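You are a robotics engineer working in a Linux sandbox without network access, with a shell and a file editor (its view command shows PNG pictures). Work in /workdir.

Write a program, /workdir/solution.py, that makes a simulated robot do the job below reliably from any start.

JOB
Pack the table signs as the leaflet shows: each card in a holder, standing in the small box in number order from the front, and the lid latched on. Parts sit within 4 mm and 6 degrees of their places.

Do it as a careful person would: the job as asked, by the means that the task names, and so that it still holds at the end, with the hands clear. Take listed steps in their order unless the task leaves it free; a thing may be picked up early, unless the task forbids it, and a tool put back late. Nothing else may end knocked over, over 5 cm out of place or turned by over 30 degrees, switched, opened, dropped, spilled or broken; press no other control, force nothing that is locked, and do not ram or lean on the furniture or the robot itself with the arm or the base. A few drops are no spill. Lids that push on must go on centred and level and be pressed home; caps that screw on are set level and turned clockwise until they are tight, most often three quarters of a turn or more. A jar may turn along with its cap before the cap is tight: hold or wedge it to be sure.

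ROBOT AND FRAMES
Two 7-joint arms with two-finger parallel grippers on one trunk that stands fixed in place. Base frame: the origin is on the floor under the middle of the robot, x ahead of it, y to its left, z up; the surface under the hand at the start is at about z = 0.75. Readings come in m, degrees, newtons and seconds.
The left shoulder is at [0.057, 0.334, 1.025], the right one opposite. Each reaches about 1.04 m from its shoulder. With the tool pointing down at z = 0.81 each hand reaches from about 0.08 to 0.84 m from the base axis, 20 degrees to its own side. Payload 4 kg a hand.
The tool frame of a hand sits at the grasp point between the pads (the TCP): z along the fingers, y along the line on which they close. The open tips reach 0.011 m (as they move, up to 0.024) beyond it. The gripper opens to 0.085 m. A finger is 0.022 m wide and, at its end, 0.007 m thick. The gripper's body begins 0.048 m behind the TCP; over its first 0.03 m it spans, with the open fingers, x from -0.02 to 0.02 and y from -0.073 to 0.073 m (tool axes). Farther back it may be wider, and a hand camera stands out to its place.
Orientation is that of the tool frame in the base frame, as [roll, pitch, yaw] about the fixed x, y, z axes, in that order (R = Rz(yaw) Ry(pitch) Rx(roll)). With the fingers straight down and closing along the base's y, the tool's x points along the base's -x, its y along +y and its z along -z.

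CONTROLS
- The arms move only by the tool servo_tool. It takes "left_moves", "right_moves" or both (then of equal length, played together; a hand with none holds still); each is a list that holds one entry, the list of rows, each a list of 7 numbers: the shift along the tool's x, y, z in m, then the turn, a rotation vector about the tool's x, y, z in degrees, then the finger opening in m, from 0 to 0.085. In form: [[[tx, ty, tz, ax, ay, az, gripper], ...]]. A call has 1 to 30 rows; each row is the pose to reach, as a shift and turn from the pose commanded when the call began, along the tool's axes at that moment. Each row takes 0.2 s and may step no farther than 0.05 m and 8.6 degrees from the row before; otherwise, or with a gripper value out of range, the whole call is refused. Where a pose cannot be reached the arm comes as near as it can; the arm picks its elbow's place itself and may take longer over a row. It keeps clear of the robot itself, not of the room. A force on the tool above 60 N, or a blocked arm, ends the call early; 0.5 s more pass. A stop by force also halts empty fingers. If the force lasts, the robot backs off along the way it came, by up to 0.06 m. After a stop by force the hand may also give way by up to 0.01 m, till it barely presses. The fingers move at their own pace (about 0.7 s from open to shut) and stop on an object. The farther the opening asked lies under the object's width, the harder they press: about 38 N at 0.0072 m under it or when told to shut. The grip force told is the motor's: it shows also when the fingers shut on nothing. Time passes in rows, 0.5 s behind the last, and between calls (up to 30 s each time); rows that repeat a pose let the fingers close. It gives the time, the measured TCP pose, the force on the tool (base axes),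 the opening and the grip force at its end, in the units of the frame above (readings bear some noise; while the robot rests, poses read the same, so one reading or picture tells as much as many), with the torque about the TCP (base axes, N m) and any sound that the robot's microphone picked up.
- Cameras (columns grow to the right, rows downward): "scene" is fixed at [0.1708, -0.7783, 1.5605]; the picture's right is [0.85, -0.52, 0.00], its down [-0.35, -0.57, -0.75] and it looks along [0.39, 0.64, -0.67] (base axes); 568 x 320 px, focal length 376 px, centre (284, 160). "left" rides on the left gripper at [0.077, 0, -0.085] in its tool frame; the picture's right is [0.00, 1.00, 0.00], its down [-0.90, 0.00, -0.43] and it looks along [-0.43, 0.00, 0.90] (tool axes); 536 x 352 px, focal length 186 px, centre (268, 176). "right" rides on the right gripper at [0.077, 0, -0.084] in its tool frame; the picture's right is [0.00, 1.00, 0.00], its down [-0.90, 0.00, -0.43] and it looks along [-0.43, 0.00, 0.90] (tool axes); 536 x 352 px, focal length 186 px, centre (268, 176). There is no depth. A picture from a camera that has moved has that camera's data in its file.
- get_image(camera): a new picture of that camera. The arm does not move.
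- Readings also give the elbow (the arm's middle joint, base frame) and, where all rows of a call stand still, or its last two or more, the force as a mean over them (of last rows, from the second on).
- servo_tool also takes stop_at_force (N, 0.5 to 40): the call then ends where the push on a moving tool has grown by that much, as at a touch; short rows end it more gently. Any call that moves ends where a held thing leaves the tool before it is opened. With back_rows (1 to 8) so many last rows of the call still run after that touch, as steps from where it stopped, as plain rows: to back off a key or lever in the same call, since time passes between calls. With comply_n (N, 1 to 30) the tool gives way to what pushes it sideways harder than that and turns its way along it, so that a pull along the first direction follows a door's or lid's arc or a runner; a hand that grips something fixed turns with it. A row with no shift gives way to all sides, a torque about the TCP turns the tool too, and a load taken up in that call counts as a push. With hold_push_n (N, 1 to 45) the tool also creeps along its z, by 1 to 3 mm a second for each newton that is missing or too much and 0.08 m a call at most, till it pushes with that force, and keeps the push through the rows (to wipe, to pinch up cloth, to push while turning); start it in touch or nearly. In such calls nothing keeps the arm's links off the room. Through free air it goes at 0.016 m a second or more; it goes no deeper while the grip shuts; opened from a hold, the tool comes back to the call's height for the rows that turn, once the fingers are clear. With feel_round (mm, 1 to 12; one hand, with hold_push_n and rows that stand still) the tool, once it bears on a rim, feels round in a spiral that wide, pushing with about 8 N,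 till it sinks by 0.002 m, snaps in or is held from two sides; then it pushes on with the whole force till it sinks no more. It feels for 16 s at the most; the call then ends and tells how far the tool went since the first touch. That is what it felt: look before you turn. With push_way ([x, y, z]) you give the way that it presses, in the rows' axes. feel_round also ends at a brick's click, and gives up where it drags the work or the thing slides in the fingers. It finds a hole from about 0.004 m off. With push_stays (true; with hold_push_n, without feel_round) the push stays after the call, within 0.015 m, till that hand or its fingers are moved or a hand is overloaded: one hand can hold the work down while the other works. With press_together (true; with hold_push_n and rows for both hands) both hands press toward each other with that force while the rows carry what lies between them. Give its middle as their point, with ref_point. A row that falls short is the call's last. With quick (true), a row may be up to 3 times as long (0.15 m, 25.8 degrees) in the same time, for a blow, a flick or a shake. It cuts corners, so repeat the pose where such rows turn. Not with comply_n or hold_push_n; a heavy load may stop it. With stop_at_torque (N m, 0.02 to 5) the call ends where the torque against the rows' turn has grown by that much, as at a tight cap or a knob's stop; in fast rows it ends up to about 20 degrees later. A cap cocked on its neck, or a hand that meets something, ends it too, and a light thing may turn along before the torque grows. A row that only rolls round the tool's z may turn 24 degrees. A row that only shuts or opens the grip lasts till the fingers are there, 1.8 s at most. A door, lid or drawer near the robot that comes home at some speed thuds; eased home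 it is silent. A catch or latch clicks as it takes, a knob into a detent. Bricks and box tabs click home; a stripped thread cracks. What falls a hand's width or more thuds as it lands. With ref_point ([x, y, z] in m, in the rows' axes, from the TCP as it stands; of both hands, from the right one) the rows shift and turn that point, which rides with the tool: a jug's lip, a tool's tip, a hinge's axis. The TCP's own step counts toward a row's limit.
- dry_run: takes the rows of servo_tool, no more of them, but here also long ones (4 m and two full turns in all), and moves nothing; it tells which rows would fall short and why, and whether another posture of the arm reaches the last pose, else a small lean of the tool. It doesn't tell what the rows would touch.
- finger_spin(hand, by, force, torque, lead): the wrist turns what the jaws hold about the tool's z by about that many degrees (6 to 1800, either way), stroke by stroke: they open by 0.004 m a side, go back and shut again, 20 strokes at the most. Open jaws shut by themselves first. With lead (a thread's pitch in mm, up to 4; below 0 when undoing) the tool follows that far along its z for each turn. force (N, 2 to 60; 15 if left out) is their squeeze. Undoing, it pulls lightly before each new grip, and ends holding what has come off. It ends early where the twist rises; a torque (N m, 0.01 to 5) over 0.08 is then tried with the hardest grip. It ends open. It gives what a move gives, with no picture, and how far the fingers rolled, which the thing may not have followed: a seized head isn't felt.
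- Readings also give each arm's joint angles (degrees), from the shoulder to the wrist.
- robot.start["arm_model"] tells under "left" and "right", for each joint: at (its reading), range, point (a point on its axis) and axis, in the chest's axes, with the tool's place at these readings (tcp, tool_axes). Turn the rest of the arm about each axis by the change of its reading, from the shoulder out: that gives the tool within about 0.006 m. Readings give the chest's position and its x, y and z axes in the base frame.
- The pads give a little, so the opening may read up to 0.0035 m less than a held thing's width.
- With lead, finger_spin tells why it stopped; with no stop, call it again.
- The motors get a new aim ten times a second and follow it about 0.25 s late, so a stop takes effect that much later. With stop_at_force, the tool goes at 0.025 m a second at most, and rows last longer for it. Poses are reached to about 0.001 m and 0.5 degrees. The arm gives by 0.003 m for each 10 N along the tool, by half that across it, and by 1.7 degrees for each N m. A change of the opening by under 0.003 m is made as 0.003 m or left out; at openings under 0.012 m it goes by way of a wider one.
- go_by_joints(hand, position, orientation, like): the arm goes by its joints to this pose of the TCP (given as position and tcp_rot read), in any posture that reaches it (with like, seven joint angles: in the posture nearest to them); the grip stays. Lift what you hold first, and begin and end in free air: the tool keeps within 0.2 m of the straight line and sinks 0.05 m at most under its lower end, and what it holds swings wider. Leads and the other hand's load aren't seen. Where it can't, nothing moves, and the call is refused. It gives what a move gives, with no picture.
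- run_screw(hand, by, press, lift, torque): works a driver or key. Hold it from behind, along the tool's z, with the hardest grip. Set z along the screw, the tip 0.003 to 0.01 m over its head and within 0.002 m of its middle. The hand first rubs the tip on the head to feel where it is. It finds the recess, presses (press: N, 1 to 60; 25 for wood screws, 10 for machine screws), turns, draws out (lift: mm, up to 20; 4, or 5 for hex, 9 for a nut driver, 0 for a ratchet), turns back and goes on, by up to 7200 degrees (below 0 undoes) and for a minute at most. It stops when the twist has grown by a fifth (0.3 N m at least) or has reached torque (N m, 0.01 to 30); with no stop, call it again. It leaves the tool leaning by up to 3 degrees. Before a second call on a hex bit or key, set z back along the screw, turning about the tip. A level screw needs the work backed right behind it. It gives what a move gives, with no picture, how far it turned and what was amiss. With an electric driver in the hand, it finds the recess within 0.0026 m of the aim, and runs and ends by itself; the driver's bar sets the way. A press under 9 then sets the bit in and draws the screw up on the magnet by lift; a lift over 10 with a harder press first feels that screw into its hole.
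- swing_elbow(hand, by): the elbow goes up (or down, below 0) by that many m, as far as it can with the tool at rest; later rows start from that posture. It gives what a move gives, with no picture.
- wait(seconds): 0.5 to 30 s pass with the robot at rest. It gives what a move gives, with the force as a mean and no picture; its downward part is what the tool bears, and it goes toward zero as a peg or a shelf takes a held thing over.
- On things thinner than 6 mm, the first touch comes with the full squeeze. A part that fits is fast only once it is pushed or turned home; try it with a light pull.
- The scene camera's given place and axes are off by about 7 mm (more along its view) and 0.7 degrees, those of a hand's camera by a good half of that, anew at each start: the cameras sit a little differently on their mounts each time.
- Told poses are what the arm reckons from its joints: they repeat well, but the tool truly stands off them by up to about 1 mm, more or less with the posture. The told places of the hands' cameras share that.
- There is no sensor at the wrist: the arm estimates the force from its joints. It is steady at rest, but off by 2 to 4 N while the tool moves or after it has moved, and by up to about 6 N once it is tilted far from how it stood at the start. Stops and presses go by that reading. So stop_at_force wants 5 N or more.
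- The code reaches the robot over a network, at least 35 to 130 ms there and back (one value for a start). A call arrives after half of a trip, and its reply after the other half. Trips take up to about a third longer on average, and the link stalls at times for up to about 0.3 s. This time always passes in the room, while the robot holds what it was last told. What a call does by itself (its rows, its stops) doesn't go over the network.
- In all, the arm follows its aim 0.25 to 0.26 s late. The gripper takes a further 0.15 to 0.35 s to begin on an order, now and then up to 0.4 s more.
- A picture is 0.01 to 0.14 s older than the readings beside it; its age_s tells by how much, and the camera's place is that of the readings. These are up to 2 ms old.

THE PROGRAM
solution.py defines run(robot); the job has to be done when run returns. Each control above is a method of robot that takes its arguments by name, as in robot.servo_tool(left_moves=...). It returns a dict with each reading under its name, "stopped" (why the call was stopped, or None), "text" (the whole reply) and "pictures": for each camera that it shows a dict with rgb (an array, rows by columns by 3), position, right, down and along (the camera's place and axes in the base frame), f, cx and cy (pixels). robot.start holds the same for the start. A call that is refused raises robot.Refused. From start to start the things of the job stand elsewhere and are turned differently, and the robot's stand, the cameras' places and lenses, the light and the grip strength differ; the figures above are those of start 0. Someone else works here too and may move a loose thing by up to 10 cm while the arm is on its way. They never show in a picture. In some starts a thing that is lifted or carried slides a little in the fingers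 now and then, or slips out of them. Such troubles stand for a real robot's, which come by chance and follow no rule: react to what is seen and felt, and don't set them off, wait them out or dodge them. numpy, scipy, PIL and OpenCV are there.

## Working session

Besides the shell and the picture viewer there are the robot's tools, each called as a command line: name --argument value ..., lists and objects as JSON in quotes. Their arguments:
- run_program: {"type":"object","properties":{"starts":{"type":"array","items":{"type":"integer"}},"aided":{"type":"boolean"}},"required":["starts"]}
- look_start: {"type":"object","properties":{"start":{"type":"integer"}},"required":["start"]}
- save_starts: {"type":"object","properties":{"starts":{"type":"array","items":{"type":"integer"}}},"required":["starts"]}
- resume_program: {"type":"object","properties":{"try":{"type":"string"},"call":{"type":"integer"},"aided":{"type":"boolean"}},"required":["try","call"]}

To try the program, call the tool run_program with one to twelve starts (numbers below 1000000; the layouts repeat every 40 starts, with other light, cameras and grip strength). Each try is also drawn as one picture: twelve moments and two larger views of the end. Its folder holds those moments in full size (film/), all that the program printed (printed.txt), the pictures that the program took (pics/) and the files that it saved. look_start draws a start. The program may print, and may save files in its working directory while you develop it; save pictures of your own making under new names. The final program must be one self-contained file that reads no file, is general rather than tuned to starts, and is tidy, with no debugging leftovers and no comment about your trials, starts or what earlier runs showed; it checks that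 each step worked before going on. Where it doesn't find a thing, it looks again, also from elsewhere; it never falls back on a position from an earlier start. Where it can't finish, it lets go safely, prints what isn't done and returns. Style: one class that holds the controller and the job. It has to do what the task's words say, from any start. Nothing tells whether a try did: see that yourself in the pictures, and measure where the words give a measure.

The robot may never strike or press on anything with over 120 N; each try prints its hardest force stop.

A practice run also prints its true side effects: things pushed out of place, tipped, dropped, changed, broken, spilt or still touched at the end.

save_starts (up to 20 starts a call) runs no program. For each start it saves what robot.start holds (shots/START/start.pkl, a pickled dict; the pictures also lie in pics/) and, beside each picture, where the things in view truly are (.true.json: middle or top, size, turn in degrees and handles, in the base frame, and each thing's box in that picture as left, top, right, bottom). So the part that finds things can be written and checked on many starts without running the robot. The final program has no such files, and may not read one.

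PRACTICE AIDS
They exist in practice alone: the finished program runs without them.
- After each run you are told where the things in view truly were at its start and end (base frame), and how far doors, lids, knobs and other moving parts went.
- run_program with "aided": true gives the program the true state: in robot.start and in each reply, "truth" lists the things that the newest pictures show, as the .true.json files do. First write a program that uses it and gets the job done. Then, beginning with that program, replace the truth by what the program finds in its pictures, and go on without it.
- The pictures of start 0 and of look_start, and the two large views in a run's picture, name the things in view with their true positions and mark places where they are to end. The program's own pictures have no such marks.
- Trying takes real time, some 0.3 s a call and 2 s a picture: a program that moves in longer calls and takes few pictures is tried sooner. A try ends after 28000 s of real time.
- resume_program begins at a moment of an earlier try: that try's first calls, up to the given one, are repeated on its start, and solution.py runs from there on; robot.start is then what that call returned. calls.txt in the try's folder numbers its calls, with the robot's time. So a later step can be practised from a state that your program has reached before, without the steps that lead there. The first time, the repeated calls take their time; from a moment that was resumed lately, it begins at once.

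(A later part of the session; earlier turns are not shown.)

```bash
cd /workdir; grep -v "^mv\|^grip\|>> stopped in\|^STOP" runs/019_start0/printed.txt | cut -c1-160
```

```text
    T small clear box [0.541, -0.086, 0.797] -88.0 0 [0.75, 0.845]
    T lid with the black handle [0.542, -0.087, 0.85] 92.0 0 [0.831, 0.87]
    T lid with the black handle [0.542, -0.087, 0.85] 92.0 0 [0.831, 0.869]
r (95, 25) th 157.7 [-1.5, -0.4, 0.8] [0.541, -0.086, 0.797] -88.0 0 [0.542, -0.087, 0.85] 0
r (88, 25) th 158.0 [-0.9, -0.2, 0.2] [0.541, -0.086, 0.798] -88.0 0 [0.542, -0.087, 0.851] 0
r (87, 25) th 158.0 [-0.8, -1.7, -0.7] [0.541, -0.086, 0.798] -88.0 0 [0.542, -0.087, 0.851] 0
r (86, 25) th 158.0 [-2.8, -2.6, -2.1] [0.541, -0.086, 0.798] -88.0 0 [0.542, -0.086, 0.851] 0
r (85, 25) th 158.0 [-2.6, -2.0, -2.0] [0.541, -0.086, 0.798] -88.0 0 [0.542, -0.086, 0.851] 0
r (84, 25) th 158.0 [-1.4, -2.4, -1.8] [0.541, -0.086, 0.798] -88.0 0 [0.542, -0.086, 0.851] 0
r (83, 25) th 158.0 [-2.2, -3.1, -1.5] [0.541, -0.086, 0.798] -88.0 0 [0.542, -0.085, 0.851] 0
r (82, 25) th 158.0 [-2.8, -3.5, -1.5] [0.541, -0.084, 0.798] -88.0 0 [0.542, -0.084, 0.851] 0
r (81, 25) th 157.4 [-1.9, -2.3, -1.7] [0.541, -0.084, 0.798] -88.0 0 [0.542, -0.083, 0.851] 0
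r (160, 50) th 153.1 [-1.0, 1.3, 0.2] [0.541, -0.084, 0.797] -88.0 0 [0.542, -0.084, 0.85] 0
    T small clear box [0.541, -0.084, 0.797] -88.0 0 [0.75, 0.845]
    T lid with the black handle [0.54, -0.083, 0.85] 93.0 0 [0.831, 0.87]
    T lid with the black handle [0.54, -0.083, 0.85] 93.0 0 [0.831, 0.869]
r (95, 25) th 153.0 [-1.4, -0.6, 1.5] [0.541, -0.084, 0.797] -88.0 0 [0.54, -0.083, 0.85] 0
r (88, 25) th 153.0 [-1.1, 0.4, 1.2] [0.541, -0.084, 0.797] -88.0 0 [0.54, -0.083, 0.85] 0
r (87, 25) th 153.0 [-0.7, 0.6, 0.5] [0.541, -0.084, 0.797] -88.0 0 [0.54, -0.083, 0.85] 0
r (86, 25) th 152.9 [-1.4, 0.5, -0.2] [0.541, -0.084, 0.798] -88.0 0 [0.54, -0.083, 0.851] 0
r (85, 25) th 154.3 [-1.0, -1.2, -0.8] [0.541, -0.084, 0.798] -88.0 0 [0.54, -0.083, 0.851] 0
r (84, 25) th 156.9 [-1.0, -1.0, -1.8] [0.541, -0.084, 0.798] -89.0 0 [0.54, -0.083, 0.851] 0
r (83, 25) th 157.7 [-2.6, -2.8, -0.7] [0.541, -0.083, 0.798] -89.0 0 [0.54, -0.082, 0.851] 0
r (82, 25) th 157.8 [-2.5, -2.4, -1.3] [0.541, -0.083, 0.798] -89.0 0 [0.54, -0.082, 0.851] 0
r (81, 25) th 157.8 [-3.0, -2.6, -1.0] [0.541, -0.081, 0.798] -89.0 0 [0.54, -0.08, 0.851] 0
r (160, 50) th 153.2 [-1.5, 1.1, 0.5] [0.541, -0.081, 0.797] -89.0 0 [0.54, -0.08, 0.85] 0
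    T small clear box [0.541, -0.081, 0.797] -89.0 0 [0.75, 0.845]
    T lid with the black handle [0.543, -0.081, 0.85] 91.0 0 [0.831, 0.869]
    T lid with the black handle [0.543, -0.08, 0.85] 91.0 0 [0.831, 0.869]
r (95, 25) th 153.1 [-1.6, -0.8, 0.2] [0.541, -0.081, 0.797] -89.0 0 [0.543, -0.08, 0.85] 0
r (88, 25) th 153.1 [-2.1, -0.1, 0.4] [0.541, -0.081, 0.797] -89.0 0 [0.543, -0.08, 0.85] 0
r (87, 25) th 153.1 [-2.3, 0.1, 0.0] [0.541, -0.081, 0.797] -89.0 0 [0.543, -0.08, 0.85] 0
r (86, 25) th 153.1 [-2.1, -0.2, 0.8] [0.541, -0.081, 0.797] -89.0 0 [0.543, -0.08, 0.85] 0
r (85, 25) th 153.5 [-3.1, -0.3, -0.5] [0.541, -0.081, 0.798] -89.0 0 [0.543, -0.08, 0.851] 0
r (84, 25) th 154.9 [-3.3, -1.9, -1.8] [0.541, -0.08, 0.798] -88.0 0 [0.541, -0.078, 0.851] 0
r (83, 25) th 158.0 [-3.4, -2.0, -1.9] [0.542, -0.08, 0.798] -88.0 0 [0.541, -0.077, 0.851] 0
r (82, 25) th 158.0 [-3.6, -2.1, -2.0] [0.542, -0.08, 0.798] -88.0 0 [0.541, -0.078, 0.851] 0
r (81, 25) th 158.0 [-2.8, -2.8, -2.4] [0.542, -0.078, 0.798] -88.0 0 [0.542, -0.076, 0.851] 0
r (160, 50) th 151.9 [-2.1, -1.2, -0.1] [0.542, -0.079, 0.797] -88.0 0 [0.542, -0.077, 0.85] 0
    T small clear box [0.543, -0.075, 0.797] -89.0 0 [0.75, 0.845]
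    T lid with the black handle [0.544, -0.079, 0.862] 92.0 2 [0.839, 0.885]
    T lid with the black handle [0.545, -0.078, 0.857] 92.0 3 [0.83, 0.884]
r (95, 25) th 151.9 [-2.0, -0.9, 1.0] [0.543, -0.075, 0.797] -89.0 0 [0.545, -0.078, 0.857] 3
r (88, 25) th 151.9 [-2.3, 0.0, 2.0] [0.543, -0.075, 0.797] -89.0 0 [0.545, -0.078, 0.857] 3
r (87, 25) th 151.9 [-2.6, -0.7, 1.2] [0.543, -0.075, 0.797] -89.0 0 [0.545, -0.078, 0.857] 3
r (86, 25) th 151.9 [-2.2, -0.9, 1.0] [0.543, -0.075, 0.797] -89.0 0 [0.545, -0.078, 0.857] 3
r (85, 25) th 151.9 [-2.3, -0.9, 0.9] [0.543, -0.075, 0.797] -89.0 0 [0.545, -0.078, 0.857] 3
r (84, 25) th 151.9 [-2.5, -0.4, 1.5] [0.543, -0.075, 0.797] -89.0 0 [0.545, -0.078, 0.857] 3
r (83, 25) th 151.9 [-2.7, -0.3, 1.4] [0.543, -0.075, 0.797] -89.0 0 [0.545, -0.078, 0.857] 3
r (82, 25) th 152.0 [-1.9, 0.2, 1.1] [0.543, -0.075, 0.798] -89.0 0 [0.545, -0.078, 0.857] 3
r (81, 25) th 152.1 [-1.2, -1.0, -0.1] [0.543, -0.075, 0.798] -89.0 0 [0.545, -0.078, 0.857] 3
r (160, 50) th 152.0 [-0.6, 1.0, 0.6] [0.543, -0.075, 0.797] -89.0 0 [0.545, -0.078, 0.857] 3
    T small clear box [0.543, -0.075, 0.797] -89.0 0 [0.75, 0.845]
    T lid with the black handle [0.542, -0.075, 0.851] 91.0 0 [0.831, 0.87]
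    T lid with the black handle [0.542, -0.074, 0.85] 91.0 0 [0.831, 0.869]
r (95, 25) th 151.9 [-1.6, -0.2, 0.9] [0.543, -0.075, 0.797] -89.0 0 [0.542, -0.074, 0.85] 0
r (88, 25) th 151.9 [-1.6, -0.6, 0.1] [0.543, -0.075, 0.797] -89.0 0 [0.542, -0.074, 0.85] 0
r (87, 25) th 151.9 [-1.2, -0.3, 0.7] [0.543, -0.075, 0.797] -89.0 0 [0.542, -0.074, 0.85] 0
r (86, 25) th 153.0 [-2.2, -0.1, 0.3] [0.543, -0.075, 0.797] -89.0 0 [0.542, -0.074, 0.85] 0
r (85, 25) th 151.6 [-3.4, -0.8, -1.2] [0.543, -0.075, 0.798] -89.0 0 [0.542, -0.074, 0.851] 0
r (84, 25) th 154.7 [-3.7, -1.7, -2.0] [0.543, -0.075, 0.798] -89.0 0 [0.542, -0.074, 0.851] 0
r (83, 25) th 155.5 [-2.8, -2.0, -1.8] [0.544, -0.075, 0.798] -89.0 0 [0.542, -0.074, 0.851] 0
r (82, 25) th 155.6 [-2.6, -2.4, -1.7] [0.544, -0.073, 0.798] -89.0 0 [0.542, -0.072, 0.851] 0
r (81, 25) th 154.8 [-2.6, -1.9, -1.8] [0.543, -0.072, 0.798] -89.0 0 [0.542, -0.071, 0.851] 0
r (160, 50) th 150.4 [-1.8, -0.1, 1.0] [0.543, -0.072, 0.797] -89.0 0 [0.542, -0.072, 0.85] 0
```

```bash
cd /workdir; ls; ls dev runs; cat dev/base2.py; cat dev/e4.py; cat dev/e5.py
```

```text
dev
lay.py
lay2.py
mont.py
pics
rot.py
runs
shots
sn.py
solution.py
start0
up.py
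v
dev:
ba.py
base.py
base2.py
e1.py
e10.py
e2.py
e3.py
e4.py
e5.py
e6.py
e7.py
e8.py
e9.py
fing.pkl
fing.py
t1.py
t2.py
util.py

runs:
003_start5
004_start0
005_start0
006_start12
007_start0
008_start0
009_start0
010_start0
011_start0
012_start0
013_start0
014_start0
015_start0
016_start0
017_start0
018_start0
019_start0
import numpy as np, cv2, pickle, time
from scipy.spatial.transform import Rotation as Rot
np.set_printoptions(precision=4,suppress=True,linewidth=170)
FLIP=np.diag([1.,-1,-1])
def rz(d): return Rot.from_euler('z',d,degrees=True).as_matrix()
def ry(d): return Rot.from_euler('y',d,degrees=True).as_matrix()
def rx(d): return Rot.from_euler('x',d,degrees=True).as_matrix()
def att(h,lean=0,roll=0): return rz(h)@rx(roll)@ry(-lean)@FLIP
def angles(R):
    h,roll,l=Rot.from_matrix(R@FLIP).as_euler('ZXY',degrees=True); return np.array([h,-l,roll])
SIDE=dict(left=1,right=-1)
def reach(h,p,R): return np.linalg.norm(p-0.3095*R[:,2]-[0.06,0.33*SIDE[h],1.025])
class B:
    def __init__(s,robot):
        s.r=robot; s.state=dict(robot.start); s.n=0; s.truth=robot.start.get('truth')
        s.grip={h:min(0.085,robot.start[h+'_finger_gap']) for h in SIDE}
        for h in SIDE:
            if s.grip[h]<0.012: s.grip[h]=0
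    def note(s,rep):
        s.state.update({k:v for k,v in rep.items() if v is not None}); s.truth=rep.get('truth',s.truth); return rep
    def pose(s,h):
        return np.array(s.state[h+'_position'],float),Rot.from_euler('xyz',s.state[h+'_tcp_rot'],degrees=True).as_matrix()
    def path(s,h,way,step,turn):
        p0,R0=s.pose(h); a0=angles(R0); out=[]
        for p,R in way:
            a=angles(R)
            n=max(1,int(np.ceil(np.linalg.norm(p-p0)/step)),int(np.ceil(np.linalg.norm(a-a0)/turn)))
            out+=[(p0+(p-p0)*k/n,att(*(a0+(a-a0)*k/n))) for k in range(1,n+1)]
            p0,a0=p,a
        return out
    def rows(s,h,poses):
        p0,R0=s.pose(h)
        return [[float(v) for v in (*(R0.T@(p-p0)),*Rot.from_matrix(R0.T@R).as_rotvec(degrees=True),s.grip[h])] for p,R in poses]
    def say(s,h,p,R,tag='mv'):
        q,Q=s.pose(h)
        print(f"{tag} {h} {np.round(q,4)} {np.round(angles(Q),1)} err {np.round((q-p)*1000,1)} {np.degrees(Rot.from_matrix(Q.T@R).magnitude()):.1f} F {s.state[h+'_force']} gap {s.state[h+'_finger_gap']} gf {s.state[h+'_grip_force']} j {np.round(s.state[h+'_joint angles']).astype(int).tolist()} t {s.state['time_s']}")
    def move(s,h,p=None,R=None,grip=None,via=(),step=0.04,turn=7,hold=0,**kw):
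        p0,R0=s.pose(h)
        p=p0 if p is None else np.array(p,float); R=R0 if R is None else R
        if grip is not None: s.grip[h]=grip
        poses=s.path(h,[(np.array(a,float),b) for a,b in via]+[(p,R)],step,turn)+[(p,R)]*hold
        while poses:
            rep=s.note(s.r.servo_tool(**{h+'_moves':[s.rows(h,poses[:30])]},**kw)); poses=poses[30:]
            for l in rep['text'].split('\n'):
                if not l.startswith(('time_s','left_','right_','chest','truth','left joints','right joints')) and l.strip(): print('   >>',l[:300])
            if rep['stopped']: print('STOP',h,rep['stopped']); break
        s.say(h,p,R); return rep
    def fingers(s,h,g):
        s.grip[h]=g; s.note(s.r.servo_tool(**{h+'_moves':[[[0,0,0,0,0,0,g]]]})); s.say(h,*s.pose(h),'grip')
    def home(s,h):
        p=np.array([0.42,0.42*SIDE[h],1.12]);R=att(0)
        s.note(s.r.go_by_joints(hand=h,position=p.tolist(),orientation=Rot.from_matrix(R).as_euler('xyz',degrees=True).tolist(),like=[-14,5,0,85,0,90,14]))
        s.say(h,p,R,'home')
    def snap(s,cam,name=None):
        rep=s.note(s.r.get_image(camera=cam)); pic=rep['pictures'][cam]
        s.n+=1
        pickle.dump(dict(pic=pic,truth=rep.get('truth'),state={k:v for k,v in s.state.items() if k not in('pictures',)}),open(f'snap_{s.n:03d}_{name or cam}.pkl','wb'))
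        return pic
    def things(s,name): return [t for t in s.truth if name in t['name']]
    def show(s,*names):
        for t in s.truth:
            if any(n in t['name'] for n in names): print('    T',t['name'],t['centre'],t.get('yaw',t.get('now')),t.get('tilt'),t.get('foot_top_z'))
    def both(s,poses,**kw):
        rep=s.note(s.r.servo_tool(**{h+'_moves':[s.rows(h,poses[h])] for h in SIDE},**kw))
        for l in rep['text'].split('\n'):
            if not l.startswith(('time_s','left_','right_','chest','truth','left joints','right joints')) and l.strip(): print('   >>',l[:300])
        for h in SIDE: s.say(h,*poses[h][-1],'both')
        return rep
def run(robot):
    b=B(robot); T0=list(b.truth)
    box=b.things('small clear')[0]; c=np.array(box['centre']); c[2]=0; yaw=box['yaw']+90; Z=rz(yaw)
    W=lambda x,y,z:c+Z@np.array([x,y,z])
    hs=sorted(b.things('holder'),key=lambda t:t['centre'][0])
    b.home('left'); b.home('right')
    for t,bay,h,lean,roll in zip(hs,(0.0615,-0.0615,0.0205,-0.0205),('right','right','left','left'),(0,20,25,25),(8,12,0,0)):
        hd=-90*SIDE[h]
        hy=(t['yaw']-hd+90)%180-90+hd
        R=att(hy,lean); P=np.array(t['centre']); P[2]=0.75; Q=rz(hy)
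        depth=0.018
        tcp=P+[0,0,0.062-depth]-0.0235*R[:,2]
        b.move(h,tcp+[0,0,0.07],R,grip=0.085,via=[((tcp[0],tcp[1],1.0),R)]); b.snap(h,'pre')
        b.move(h,tcp+[0,0,0.04],R,grip=0.03,hold=2)
        b.move(h,tcp,R,step=0.015); b.fingers(h,0); 
        p,R=b.pose(h); rel_p=R.T@(P-p); rel_R=R.T@Q
        b.move(h,p+[0,0,0.12],R,step=0.025); b.snap(h,'held'); b.show('holder')
        tilt=-roll*np.sign(bay)
        Qg=Z@ry(tilt)@rz(hd); Pg=W(bay,0,0.753+0.018*np.sin(np.radians(roll)))
        Rg=Qg@rel_R.T; pg=Pg-Rg@rel_p
        b.move(h,pg+[0,0,0.11],Rg,step=0.025); b.snap(h,'over')
        b.move(h,pg+[0,0,0.02],Rg,step=0.02); b.move(h,pg+[0,0,0.02],Rg); b.snap(h,'low')
        b.move(h,pg-[0,0,0.005],Rg,step=0.004,stop_at_force=6); b.snap(h,'down'); b.show('holder','small clear')
        b.fingers(h,0.016); b.snap(h,'open')
        p,R=b.pose(h); b.move(h,p+[0,0,0.08],R,step=0.01); b.snap(h,'done'); b.show('holder','small clear')
        print('want',W(bay,0,0.784),yaw)
        if t is hs[1]: b.move(h,(0.42,-0.42,1.1),att(0))
        else: b.move(h,p+[0,0,0.18],R)
    h='left'
    for col,bay,lean in zip(('red','yellow','green','blue'),(-0.0615,-0.0205,0.0205,0.0615),(0,20,30,30)):
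        t=[t for t in T0 if t['name'].startswith(col+' table')][0]
        tl=3 if col in('yellow','red','green') else -3
        Q=rz(t['yaw'])@rx(-tl); P=np.array(t['centre'])
        R=Q@att(0,lean); tcp=P+Q@[0,0,0.035-0.018]-0.024*R[:,2]
        b.move(h,tcp+[0,0,0.07],R,grip=0.085,via=[((tcp[0],tcp[1],1.0),R)]); b.snap(h,'pre')
        b.move(h,tcp+Q[:,2]*0.04,R,grip=0.014,hold=3); b.snap(h,'pre')
        b.move(h,tcp,R,step=0.01); b.fingers(h,0)
        p,R=b.pose(h); rel_p=R.T@(P-p); rel_R=R.T@Q
        b.move(h,p+Q[:,2]*0.12,R,step=0.02); b.snap(h,'held'); b.show('card')
        b.move(h,W(-0.0,0.03,0.97),att(yaw-90,lean),step=0.03); b.snap(h,'over')
        ht=min(b.things('holder'),key=lambda t:np.linalg.norm(np.array(t['centre'])-W(bay,0,0.784)))
        Qg=rz((ht['yaw'])%180-180); Pg=np.array(ht['centre']); Pg[2]=0.815+0.035
        Rg=Qg@rel_R.T; pg=Pg-Rg@rel_p
        b.move(h,pg+[0,0,0.05],Rg,step=0.025)
        b.move(h,pg+[0,0,0.006],Rg,step=0.02); b.move(h,pg+[0,0,0.006],Rg); b.snap(h,'low')
        b.move(h,pg-[0,0,0.04],Rg,step=0.004,stop_at_force=6); b.snap(h,'down'); b.show(col,'holder')
        b.fingers(h,0.014); b.snap(h,'open'); b.show(col)
        p,R=b.pose(h); b.move(h,p+[0,0,0.08],R,step=0.01); b.snap(h,'done'); b.show(col)
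        b.move(h,p+[0,0,0.16],R)
def run(robot):
    b=B(robot)
    c=np.array([0.541,-0.0865,0]); yaw=2; Z=rz(yaw)
    W=lambda x,y,z:c+Z@np.array([x,y,z])
    b.move('left',(0.45,0.3,1.05),att(-60,20),grip=0.085)
    h='right'
    P=np.array([0.522,-0.376,0.75]); Q=rz(48); R=att(48)
    b.move(h,P+[0,0,0.14],R,grip=0.085); b.snap(h,'lid')
    b.move(h,P+[0,0,0.08],R,grip=0.04,hold=3); b.snap(h,'lid')
    b.move(h,P+[0,0,0.025],R,step=0.005,stop_at_force=6)
    p,R=b.pose(h); b.move(h,p+[0,0,0.004],R); b.fingers(h,0)
    p,R=b.pose(h); rel_p=R.T@(P-p); rel_R=R.T@Q
    b.snap(h,'held')
    b.move(h,p+[0,0,0.15],R,step=0.02); b.snap(h,'held'); b.show('lid')
    Qg=rz(yaw+90); Pg=W(0,0,0.845); Rg=Qg@rel_R.T; pg=Pg-Rg@rel_p
    b.move(h,pg+[0,0,0.05],Rg,step=0.025); b.snap(h,'over'); b.show('lid')
    b.move(h,pg+[0,0,0.005],Rg,step=0.02); b.snap(h,'low'); b.show('lid')
    b.move(h,pg-[0,0,0.025],Rg,step=0.004,stop_at_force=6); b.snap(h,'down'); b.show('lid','small clear')
    b.move(h,pg-[0,0,0.025],Rg,step=0.002,stop_at_force=20); b.show('lid','small clear')
    b.note(robot.wait(seconds=0.5)); b.say(h,*b.pose(h))
    b.fingers(h,0.04)
    p,R=b.pose(h); b.move(h,p+[0,0,0.08],R,grip=0.085); b.snap(h,'done'); b.show('lid','small clear')
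    for h in SIDE:
        s=SIDE[h]
        R=att(yaw-s*70,60)
        b.move(h,W(-0.03,s*0.19,0.93),R,grip=0.085); b.snap(h,'latch')
        R=att(yaw-s*75,72)
        b.move(h,W(-0.02,s*0.19,0.83),R,grip=0,hold=3); b.snap(h,'latch')
```

```bash
cd /workdir; cat dev/e6.py dev/e7.py; cat dev/util.py; cat dev/fing.py; cat lay.py sn.py mont.py up.py
```

```text
def run(robot):
    b=B(robot)
    c=np.array([0.5413,-0.0865,0]); yaw=2.2; Z=rz(yaw)
    W=lambda x,y,z:c+Z@np.array([x,y,z])
    LAM=66; h='left'; o='right'
    def at(y,z):
        s=SIDE[h]; R=att(yaw-s*75,LAM)
        return W(0,s*y/1000,0.75+z/1000)-R@[0.011,0,0.024],R
    def tip(h):
        p,R=b.pose(h); q=Z.T@(p+R@[0.011,0,0.024]-c); return np.array([abs(q[1])*1000,(q[2]-0.75)*1000])
    def go(pts,**kw):
        rep=b.note(robot.servo_tool(**{h+'_moves':[b.rows(h,[at(*q) for q in pts])]},**kw))
        for l in rep['text'].split('\n'):
            if not l.startswith(('time_s','left_','right_','chest','truth','left joints','right joints')) and l.strip(): print('   >>',l[:300])
        bx=b.things('small clear')[0]; ld=b.things('lid')[0]
        t=tip(h); r=t-[107.5,74]
        print(h[0],np.round(t,1),'rho %.1f al %.0f'%(np.hypot(*r),np.degrees(np.arctan2(r[0],-r[1]))),'th',b.things(h+' latch')[0]['now'],b.state[h+'_force'],b.state[o+'_force'],bx['centre'],bx['yaw'],bx['tilt'],ld['centre'])
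        return rep
    pol=lambda rho,al:(107.5+rho*np.sin(np.radians(al)),74-rho*np.cos(np.radians(al)))
    b.grip[o]=0
    b.move(o,hold=5,hold_push_n=30,push_stays=True); b.show('lid','small clear')
    b.move(h,at(190,100)[0],at(190,100)[1],grip=0)
    b.move(h,*at(150,45))
    go([(140,40),(130,36),pol(38,25),pol(38,25)])
    go([pol(33,25)]); go([pol(31,26)]); go([pol(30,28)])
    for al in range(35,100,7): go([pol(29.5,al-3.5),pol(29.5,al)])
    b.snap('left')
    go([pol(33,98),pol(40,98)]); b.snap('left')
    go([(148,55),(140,48)]); go([(122,48)]); b.snap('left')
    for z in (52,55,58): go([(122,z)])
def run(robot):
    b=B(robot)
    c=np.array([0.5413,-0.0865,0]); yaw=2.2; Z=rz(yaw)
    W=lambda x,y,z:c+Z@np.array([x,y,z])
    LAM=62; h='left'; o='right'
    def at(y,z):
        s=SIDE[h]; R=att(yaw-s*75,LAM)
        return W(0,s*y/1000,0.75+z/1000)-R@[0.011,0,0.024],R
    def tip(h):
        p,R=b.pose(h); q=Z.T@(p+R@[0.011,0,0.024]-c); return np.array([abs(q[1])*1000,(q[2]-0.75)*1000])
    def go(pts,**kw):
        rep=b.note(robot.servo_tool(**{h+'_moves':[b.rows(h,[at(*q) for q in pts])]},**kw))
        for l in rep['text'].split('\n'):
            if not l.startswith(('time_s','left_','right_','chest','truth','left joints','right joints')) and l.strip(): print('   >>',l[:300])
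        bx=b.things('small clear')[0]; ld=b.things('lid')[0]
        t=tip(h); r=t-[107.5,74]
        print(h[0],np.round(t,1),'rho %.1f al %.0f'%(np.hypot(*r),np.degrees(np.arctan2(r[0],-r[1]))),'th',b.things(h+' latch')[0]['now'],b.state[h+'_force'],b.state[o+'_force'],bx['centre'],bx['yaw'],bx['tilt'],ld['centre'],np.round(b.state[h+'_joint angles'])[4:6])
        return rep
    pol=lambda rho,al:(107.5+rho*np.sin(np.radians(al)),74-rho*np.cos(np.radians(al)))
    b.grip[o]=0
    b.move(o,hold=5,hold_push_n=30,push_stays=True); b.show('lid','small clear')
    b.move(h,at(190,100)[0],at(190,100)[1],grip=0)
    b.move(h,*at(150,45))
    u=np.array([np.sin(np.radians(LAM)),np.cos(np.radians(LAM))])
    def C(th,s,pre):
        t=np.radians(th); d=np.array([np.sin(t),np.cos(t)]); n=np.array([-np.cos(t),np.sin(t)]); up=np.array([-u[1],u[0]])
        Bc=np.array([107.5,74])+27.5*d-4*n; Hc=Bc+17*n
        lift=min(0,(Hc-Bc)@up)
        return Bc-s*u+(lift-2.5+pre)*up
    go([(140,40),(130,36),C(158,7,-5),C(158,7,-5)])
    go([C(158,7,-2)]); go([C(158,7,0)]); go([C(158,7,1.5)])
    for th in range(150,38,-10): go([C(th+5,7,1.5),C(th,7,1.5)])
    b.snap('left')
    for y in range(122,100,-2):
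        go([(y,min(94,94-(y-114)*0.7))]*2)
        if b.things(h+' latch')[0]['now']<2: break
    b.snap('left')
    go([(115,93),(125,93),(140,95)]); b.snap('left')
import numpy as np, cv2, pickle, glob
from scipy.spatial.transform import Rotation as Rot
def load(d,n):
    return pickle.load(open(glob.glob(f'{d}/snap_{n:03d}_*.pkl')[0],'rb'))
def toolpose(st,h):
    return np.array(st[h+'_position'],float),Rot.from_euler('xyz',st[h+'_tcp_rot'],degrees=True).as_matrix()
def campose(pic):
    return np.array(pic['position']),np.array([pic['right'],pic['down'],pic['along']]).T
F=186.2;PP=np.array([267.5,175.5])
_cal={}
def calib(D,h):
    import fing,os
    if (D,h) not in _cal:
        M=pickle.load(open('/workdir/dev/fing.pkl','rb'))[0]
        g=cv2.cvtColor(cv2.imread(f'{D}/pics/000_{h}.png'),cv2.COLOR_BGR2GRAY).astype(float)
        x=fing.fit(g,M,None,(5,3,2,2))[0]
        _cal[D,h]=fing.cam(x)
    return _cal[D,h]
class V:
    def __init__(s,D,n):
        d=load(D,n);s.d=d;s.rgb=d['pic']['rgb'];c,C=campose(d['pic'])
        s.h=min(('left','right'),key=lambda h:np.linalg.norm(toolpose(d['state'],h)[0]-c))
        s.p,s.R=toolpose(d['state'],s.h);ch,Ch=calib(D,s.h)
        s.c=s.p+s.R@ch;s.C=s.R@Ch
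    def proj(s,P):
        q=(np.asarray(P)-s.c)@s.C;return PP+F*q[...,:2]/q[...,2:]
    def ray(s,uv): return s.C@np.r_[(np.array(uv)-PP)/F,1]
    def plane(s,o,ex,ey,xr,yr,ppm,grid=10,gain=1):
        X,Y=np.meshgrid(xr[0]+(np.arange((xr[1]-xr[0])*ppm)+.5)/ppm,yr[0]+(np.arange((yr[1]-yr[0])*ppm)+.5)/ppm)
        uv=s.proj(np.array(o)+X[...,None]*np.array(ex)/1000+Y[...,None]*np.array(ey)/1000).astype(np.float32)
        im=cv2.remap(np.ascontiguousarray(s.rgb[...,::-1]),uv[...,0],uv[...,1],cv2.INTER_CUBIC)
        im=np.clip(im*float(gain),0,255).astype(np.uint8)
        if grid:
            xs=[x for x in range(xr[0],xr[1]) if x%grid==0];ys=[y for y in range(yr[0],yr[1]) if y%grid==0]
            for x in xs:
                for y in ys: cv2.circle(im,(int((x-xr[0])*ppm),int((y-yr[0])*ppm)),1,(0,0,255),-1)
                cv2.putText(im,str(x),(int((x-xr[0])*ppm)-10,12),0,0.35,(0,255,255),1)
            for y in ys: cv2.putText(im,str(y),(2,int((y-yr[0])*ppm)+4),0,0.35,(0,255,255),1)
        return im
def tile(ims,cols,out):
    h=max(i.shape[0] for i in ims); w=max(i.shape[1] for i in ims)
    R=-(-len(ims)//cols)
    M=np.zeros((R*h,cols*w,3),np.uint8)
    for k,i in enumerate(ims): M[k//cols*h:k//cols*h+i.shape[0],k%cols*w:k%cols*w+i.shape[1]]=i
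    cv2.imwrite(out,M)
from util import *
from scipy.optimize import least_squares
from scipy.ndimage import map_coordinates, gaussian_filter1d
import scipy.sparse as sp
np.set_printoptions(precision=3,suppress=True,linewidth=170)
F=186.2;PP=np.array([267.5,175.5])
C0=Rot.from_euler('xyz',[-25.5,0,90],degrees=True).as_matrix();c0=np.array([0.0768,0,-0.0846])
def cam(x): return c0+x[:3]/1000, C0@Rot.from_rotvec(x[3:6],degrees=True).as_matrix()
def proj(x,P):
    c,C=cam(x);q=(P-c)@C;return PP+F*q[...,:2]/q[...,2:]
xref=np.array([6.3,-0.07,-3.75-0.4,0.26,-0.14,0.08])
def back(px,ax,val):
    uv=np.array([(px[0]+.5)/3.5-.5,(px[1]+.5)/3.5-.5+190]);c,C=cam(xref);d=C@np.r_[(uv-PP)/F,1]
    return c+d*(val-c[ax])/d[ax]
# light side is to the left when walking a->b in the picture (y down)
segs=[((679,86),(704,86),0,0.0097),((712,98),(722,150),1,-0.04265),((718,183),(659,335),1,-0.04265),
((549,238),(615,136),0,0.007),((420,306),(470,294),0,0.007),((130,544),(310,322),0,0.012),((456,467),(416,556),0,-0.012),
((522,555),(500,450),0,0.0167),((632,360),(692,495),0,0.0167),((803,425),(868,425),2,-0.049),((885,429),(924,442),0,0.0097),((795,443),(797,429),0,0.0104)]
M0=np.array([[back(a,ax,v),back(b,ax,v)] for a,b,ax,v in segs])

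NS=8
T=(np.arange(NS)+.5)/NS
def both(M): return np.concatenate([M,M[:,::-1]*[1,-1,1]])
def measure(g,x,M,reach):
    A=both(M);P=A[:,None,0]+T[None,:,None]*(A[:,None,1]-A[:,None,0])
    uv=proj(x,P);e=proj(x,A);d=e[:,1]-e[:,0];L=np.linalg.norm(d,axis=1);d/=L[:,None];n=np.c_[d[:,1],-d[:,0]]
    s=np.arange(-reach-2,reach+2.01,0.25)
    pr=0
    for k in (-1/3,0,1/3):
        Q=uv[:,:,None]+(d*L[:,None]*k/NS)[:,None,None]+s[:,None]*n[:,None,None]
        pr=pr+map_coordinates(g,[Q[...,1],Q[...,0]],order=1,mode='nearest')/3
    gr=gaussian_filter1d(pr,2.5,axis=-1,order=1)*4
    ins=(Q[...,1].max(-1)<351)
    lo=pr[...,np.clip(np.arange(len(s))-8,0,None)]
    sc=gr/(np.maximum(lo,15)+10);sc[...,:8]=0;sc[...,-8:]=0
    k=sc.argmax(-1)
    i,j=np.indices(k.shape)
    for _ in range(4):
        k=np.clip(k,2,len(s)-3);k=k+(gr[i,j,k+1]>gr[i,j,k])-(gr[i,j,k-1]>gr[i,j,k]).astype(int)
    a,b,c=gr[i,j,k-1],gr[i,j,k],gr[i,j,k+1]
    off=s[k]+0.25*np.clip(0.5*(a-c)/np.minimum(a-2*b+c,-1e-6),-1,1)
    ok=ins&(b>8)
    return uv+off[...,None]*n[:,None],ok
def resid(x,M,obs):
    e=proj(x,both(M));d=e[:,1]-e[:,0];d/=np.linalg.norm(d,axis=1)[:,None];n=np.c_[d[:,1],-d[:,0]]
    return ((obs-e[:,None,0])*n[:,None]).sum(-1)-x[6]
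def coarse(g,M):
    L=cv2.GaussianBlur(np.log(np.minimum(g,110)+15),(0,0),2.0);gy,gx=np.gradient(L)
    A=both(M);T3=np.array([.15,.5,.85]);P=A[:,None,0]+T3[None,:,None]*(A[:,None,1]-A[:,None,0])
    e=proj(np.zeros(7),A);d=e[:,1]-e[:,0];d/=np.linalg.norm(d,axis=1)[:,None];n=np.c_[d[:,1],-d[:,0]]
    a=np.arange(-13,13.1,1.0);Gd=np.stack(np.meshgrid(a,a,a),-1).reshape(-1,3)
    uv=proj(np.zeros(7),P[None]-Gd[:,None,None]/1000)
    u=np.clip(np.rint(uv[...,0]).astype(int),0,535);v=np.clip(np.rint(uv[...,1]).astype(int),0,351)
    sc=((gx[v,u]*n[:,0,None]+gy[v,u]*n[:,1,None])*(uv[...,1]<351)).sum((1,2))
    return np.r_[Gd[sc.argmax()],0,0,0,0]
def fit(g,M,x=None,reaches=(22,10,4,2)):
    x=coarse(g,M) if x is None else x
    for r in reaches:
        obs,ok=measure(g,x,M,r)
        x=least_squares(lambda x:np.r_[resid(x,M,obs)[ok],x/[4,4,4,.5,.5,.5,.3]*0.02*r],x,loss='cauchy',f_scale=0.1*r).x
    return x,obs,ok
if __name__=='__main__':
    G=[cv2.cvtColor(load('../runs/005_start0',16)['pic']['rgb'],cv2.COLOR_RGB2GRAY).astype(float)]
    for k in range(40):
        d=pickle.load(open(f'../shots/{k}/start.pkl','rb'))
        G+=[cv2.cvtColor(d['pictures'][h]['rgb'],cv2.COLOR_RGB2GRAY).astype(float) for h in('left','right')]
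    M=M0.copy();X=[None]*len(G);X[0]=np.r_[xref,0]
    for it in range(3):
        O=[fit(g,M,X[i],(5,3,2) if it==0 and i else (4,2)) for i,g in enumerate(G)]
        X=np.array([o[0] for o in O]);N=len(G)
        rms=np.array([np.median(np.abs(resid(o[0],M,o[1])[o[2]])) for o in O]);print('med',np.sort(rms)[[0,N//2,-5,-3,-2,-1]])
        def res(v):
            Mm=M0+v[7*N:].reshape(M0.shape)/1000;Xs=v[:7*N].reshape(N,7)
            r=[(resid(Xs[i],Mm,O[i][1])*O[i][2]).ravel() for i in range(N)]
            dM=v[7*N:].reshape(M0.shape)
            ex=np.r_[(Xs[0,:6]-xref)*[3,3,3,20,3,3]*.3,(Mm[1:3,:,1].ravel()+0.04265)*1000*3,dM.ravel()*0.01]
            return np.r_[np.concatenate(r),(Xs/[4,4,4,.4,.4,.4,.2]*0.1).ravel(),ex]
        v=np.r_[X.ravel(),((M-M0)*1000).ravel()];n1=len(M0)*2*NS
        S=sp.lil_matrix((len(res(v)),len(v)),dtype=int)
        for i in range(N):
            S[i*n1:(i+1)*n1,7*i:7*i+7]=1;S[N*n1+7*i:N*n1+7*i+7,7*i:7*i+7]=1
        S[:N*n1,7*N:]=1;S[N*n1+7*N:,7*N:]=1;S[N*n1+7*N:,:7]=1
        from scipy.optimize._numdiff import approx_derivative,group_columns
        S=S.tocsr();gr=group_columns(S)
        for k in range(8):
            r=res(v);J=approx_derivative(res,v,method='2-point',sparsity=(S,gr))
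            w=np.ones(len(r));w[:N*n1]=1/(1+(r[:N*n1]/0.2)**2)
            H=(J.T@sp.diags(w)@J).toarray();v=v-np.linalg.solve(H+1e-6*np.eye(len(v)),J.T@(w*r))
        X=v[:7*N].reshape(N,7);M=M0+v[7*N:].reshape(M0.shape)/1000
        print(X[:3],'\nmean L',X[1::2].mean(0),'R',X[2::2].mean(0),'sd',X.std(0))
    print(M.reshape(-1,6)*1000)
    R=np.array([np.where(O[i][2],resid(X[i],M,O[i][1]),np.nan) for i in range(N)])
    print(np.nanmedian(np.abs(R),axis=(0,2)))
    print(np.abs(X).max(0))
    pickle.dump((M,X),open('fing.pkl','wb'))
import json,pickle,sys,os
for s in sorted(map(int,os.listdir('shots'))):
    T={}
    for c in ('scene','right','left'):
        for t in json.load(open(f'shots/{s}/pics/000_{c}.true.json'))['things']:
            T[(t['name'],tuple(t['centre']))]=t
    d=pickle.load(open(f'shots/{s}/start.pkl','rb'))
    print('---',s,d['left_position'],d['left_tcp_rot'],d['right_position'],d['right_tcp_rot'],d['chest position'], [round(d['pictures'][c]['f'],1) for c in ('scene','left','right')], d['pictures']['scene']['position'])
    if len(sys.argv)>1 and str(s) not in sys.argv[1:]: continue
    for k in sorted(T):
        t=T[k]
        print('   ',t['name'][:28].ljust(28),t['centre'],t.get('size',''),t.get('yaw',t.get('now')),t.get('tilt',''),t.get('foot_top_z',''))
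import cv2,numpy as np,sys,pickle,glob
# sn.py out cols scale dir n1 n2 ... [crop=x0,y0,x1,y1] [rot] [gain=]
out,cols,s,d=sys.argv[1],int(sys.argv[2]),float(sys.argv[3]),sys.argv[4]
crop=None;rot=False;gain=1;ims=[]
for a in sys.argv[5:]:
    if a.startswith('crop='): crop=list(map(int,a[5:].split(','))) if a[5:] else None; continue
    if a=='rot': rot=not rot; continue
    if a.startswith('gain='): gain=float(a[5:]); continue
    f=glob.glob(f'{d}/snap_{int(a):03d}_*.pkl')[0]
    im=pickle.load(open(f,'rb'))['pic']['rgb'][...,::-1]
    if crop: im=im[crop[1]:crop[3],crop[0]:crop[2]]
    if rot: im=im[::-1,::-1]
    im=cv2.resize(np.ascontiguousarray(im),None,fx=s,fy=s,interpolation=cv2.INTER_CUBIC)
    im=np.clip(im*float(gain),0,255).astype(np.uint8)
    cv2.putText(im,f.split('/')[-1],(4,14),0,0.45,(0,255,255),1); ims.append(im)
h=max(i.shape[0] for i in ims); w=max(i.shape[1] for i in ims)
R=-(-len(ims)//cols)
M=np.zeros((R*h,cols*w,3),np.uint8)
for k,i in enumerate(ims): M[k//cols*h:k//cols*h+i.shape[0],k%cols*w:k%cols*w+i.shape[1]]=i
cv2.imwrite(out,M)
import cv2,numpy as np,sys
# mont.py out cols scale files...
out,cols,s=sys.argv[1],int(sys.argv[2]),float(sys.argv[3])
ims=[]
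for f in sys.argv[4:]:
    im=cv2.imread(f); im=cv2.resize(im,None,fx=s,fy=s,interpolation=cv2.INTER_CUBIC if s>1 else cv2.INTER_AREA)
    cv2.putText(im,'/'.join(f.split('/')[-3:])[-40:],(4,14),0,0.45,(0,255,255),1); ims.append(im)
h=max(i.shape[0] for i in ims); w=max(i.shape[1] for i in ims)
R=-(-len(ims)//cols)
M=np.zeros((R*h,cols*w,3),np.uint8)
for k,i in enumerate(ims): M[k//cols*h:k//cols*h+i.shape[0],k%cols*w:k%cols*w+i.shape[1]]=i
cv2.imwrite(out,M)
import sys,cv2
# usage: up.py in out scale [x0 y0 x1 y1]
a=sys.argv
im=cv2.imread(a[1])
if len(a)>4:
    x0,y0,x1,y1=map(int,a[4:8]); im=im[y0:y1,x0:x1]
s=float(a[3])
cv2.imwrite(a[2],cv2.resize(im,None,fx=s,fy=s,interpolation=cv2.INTER_CUBIC))
```

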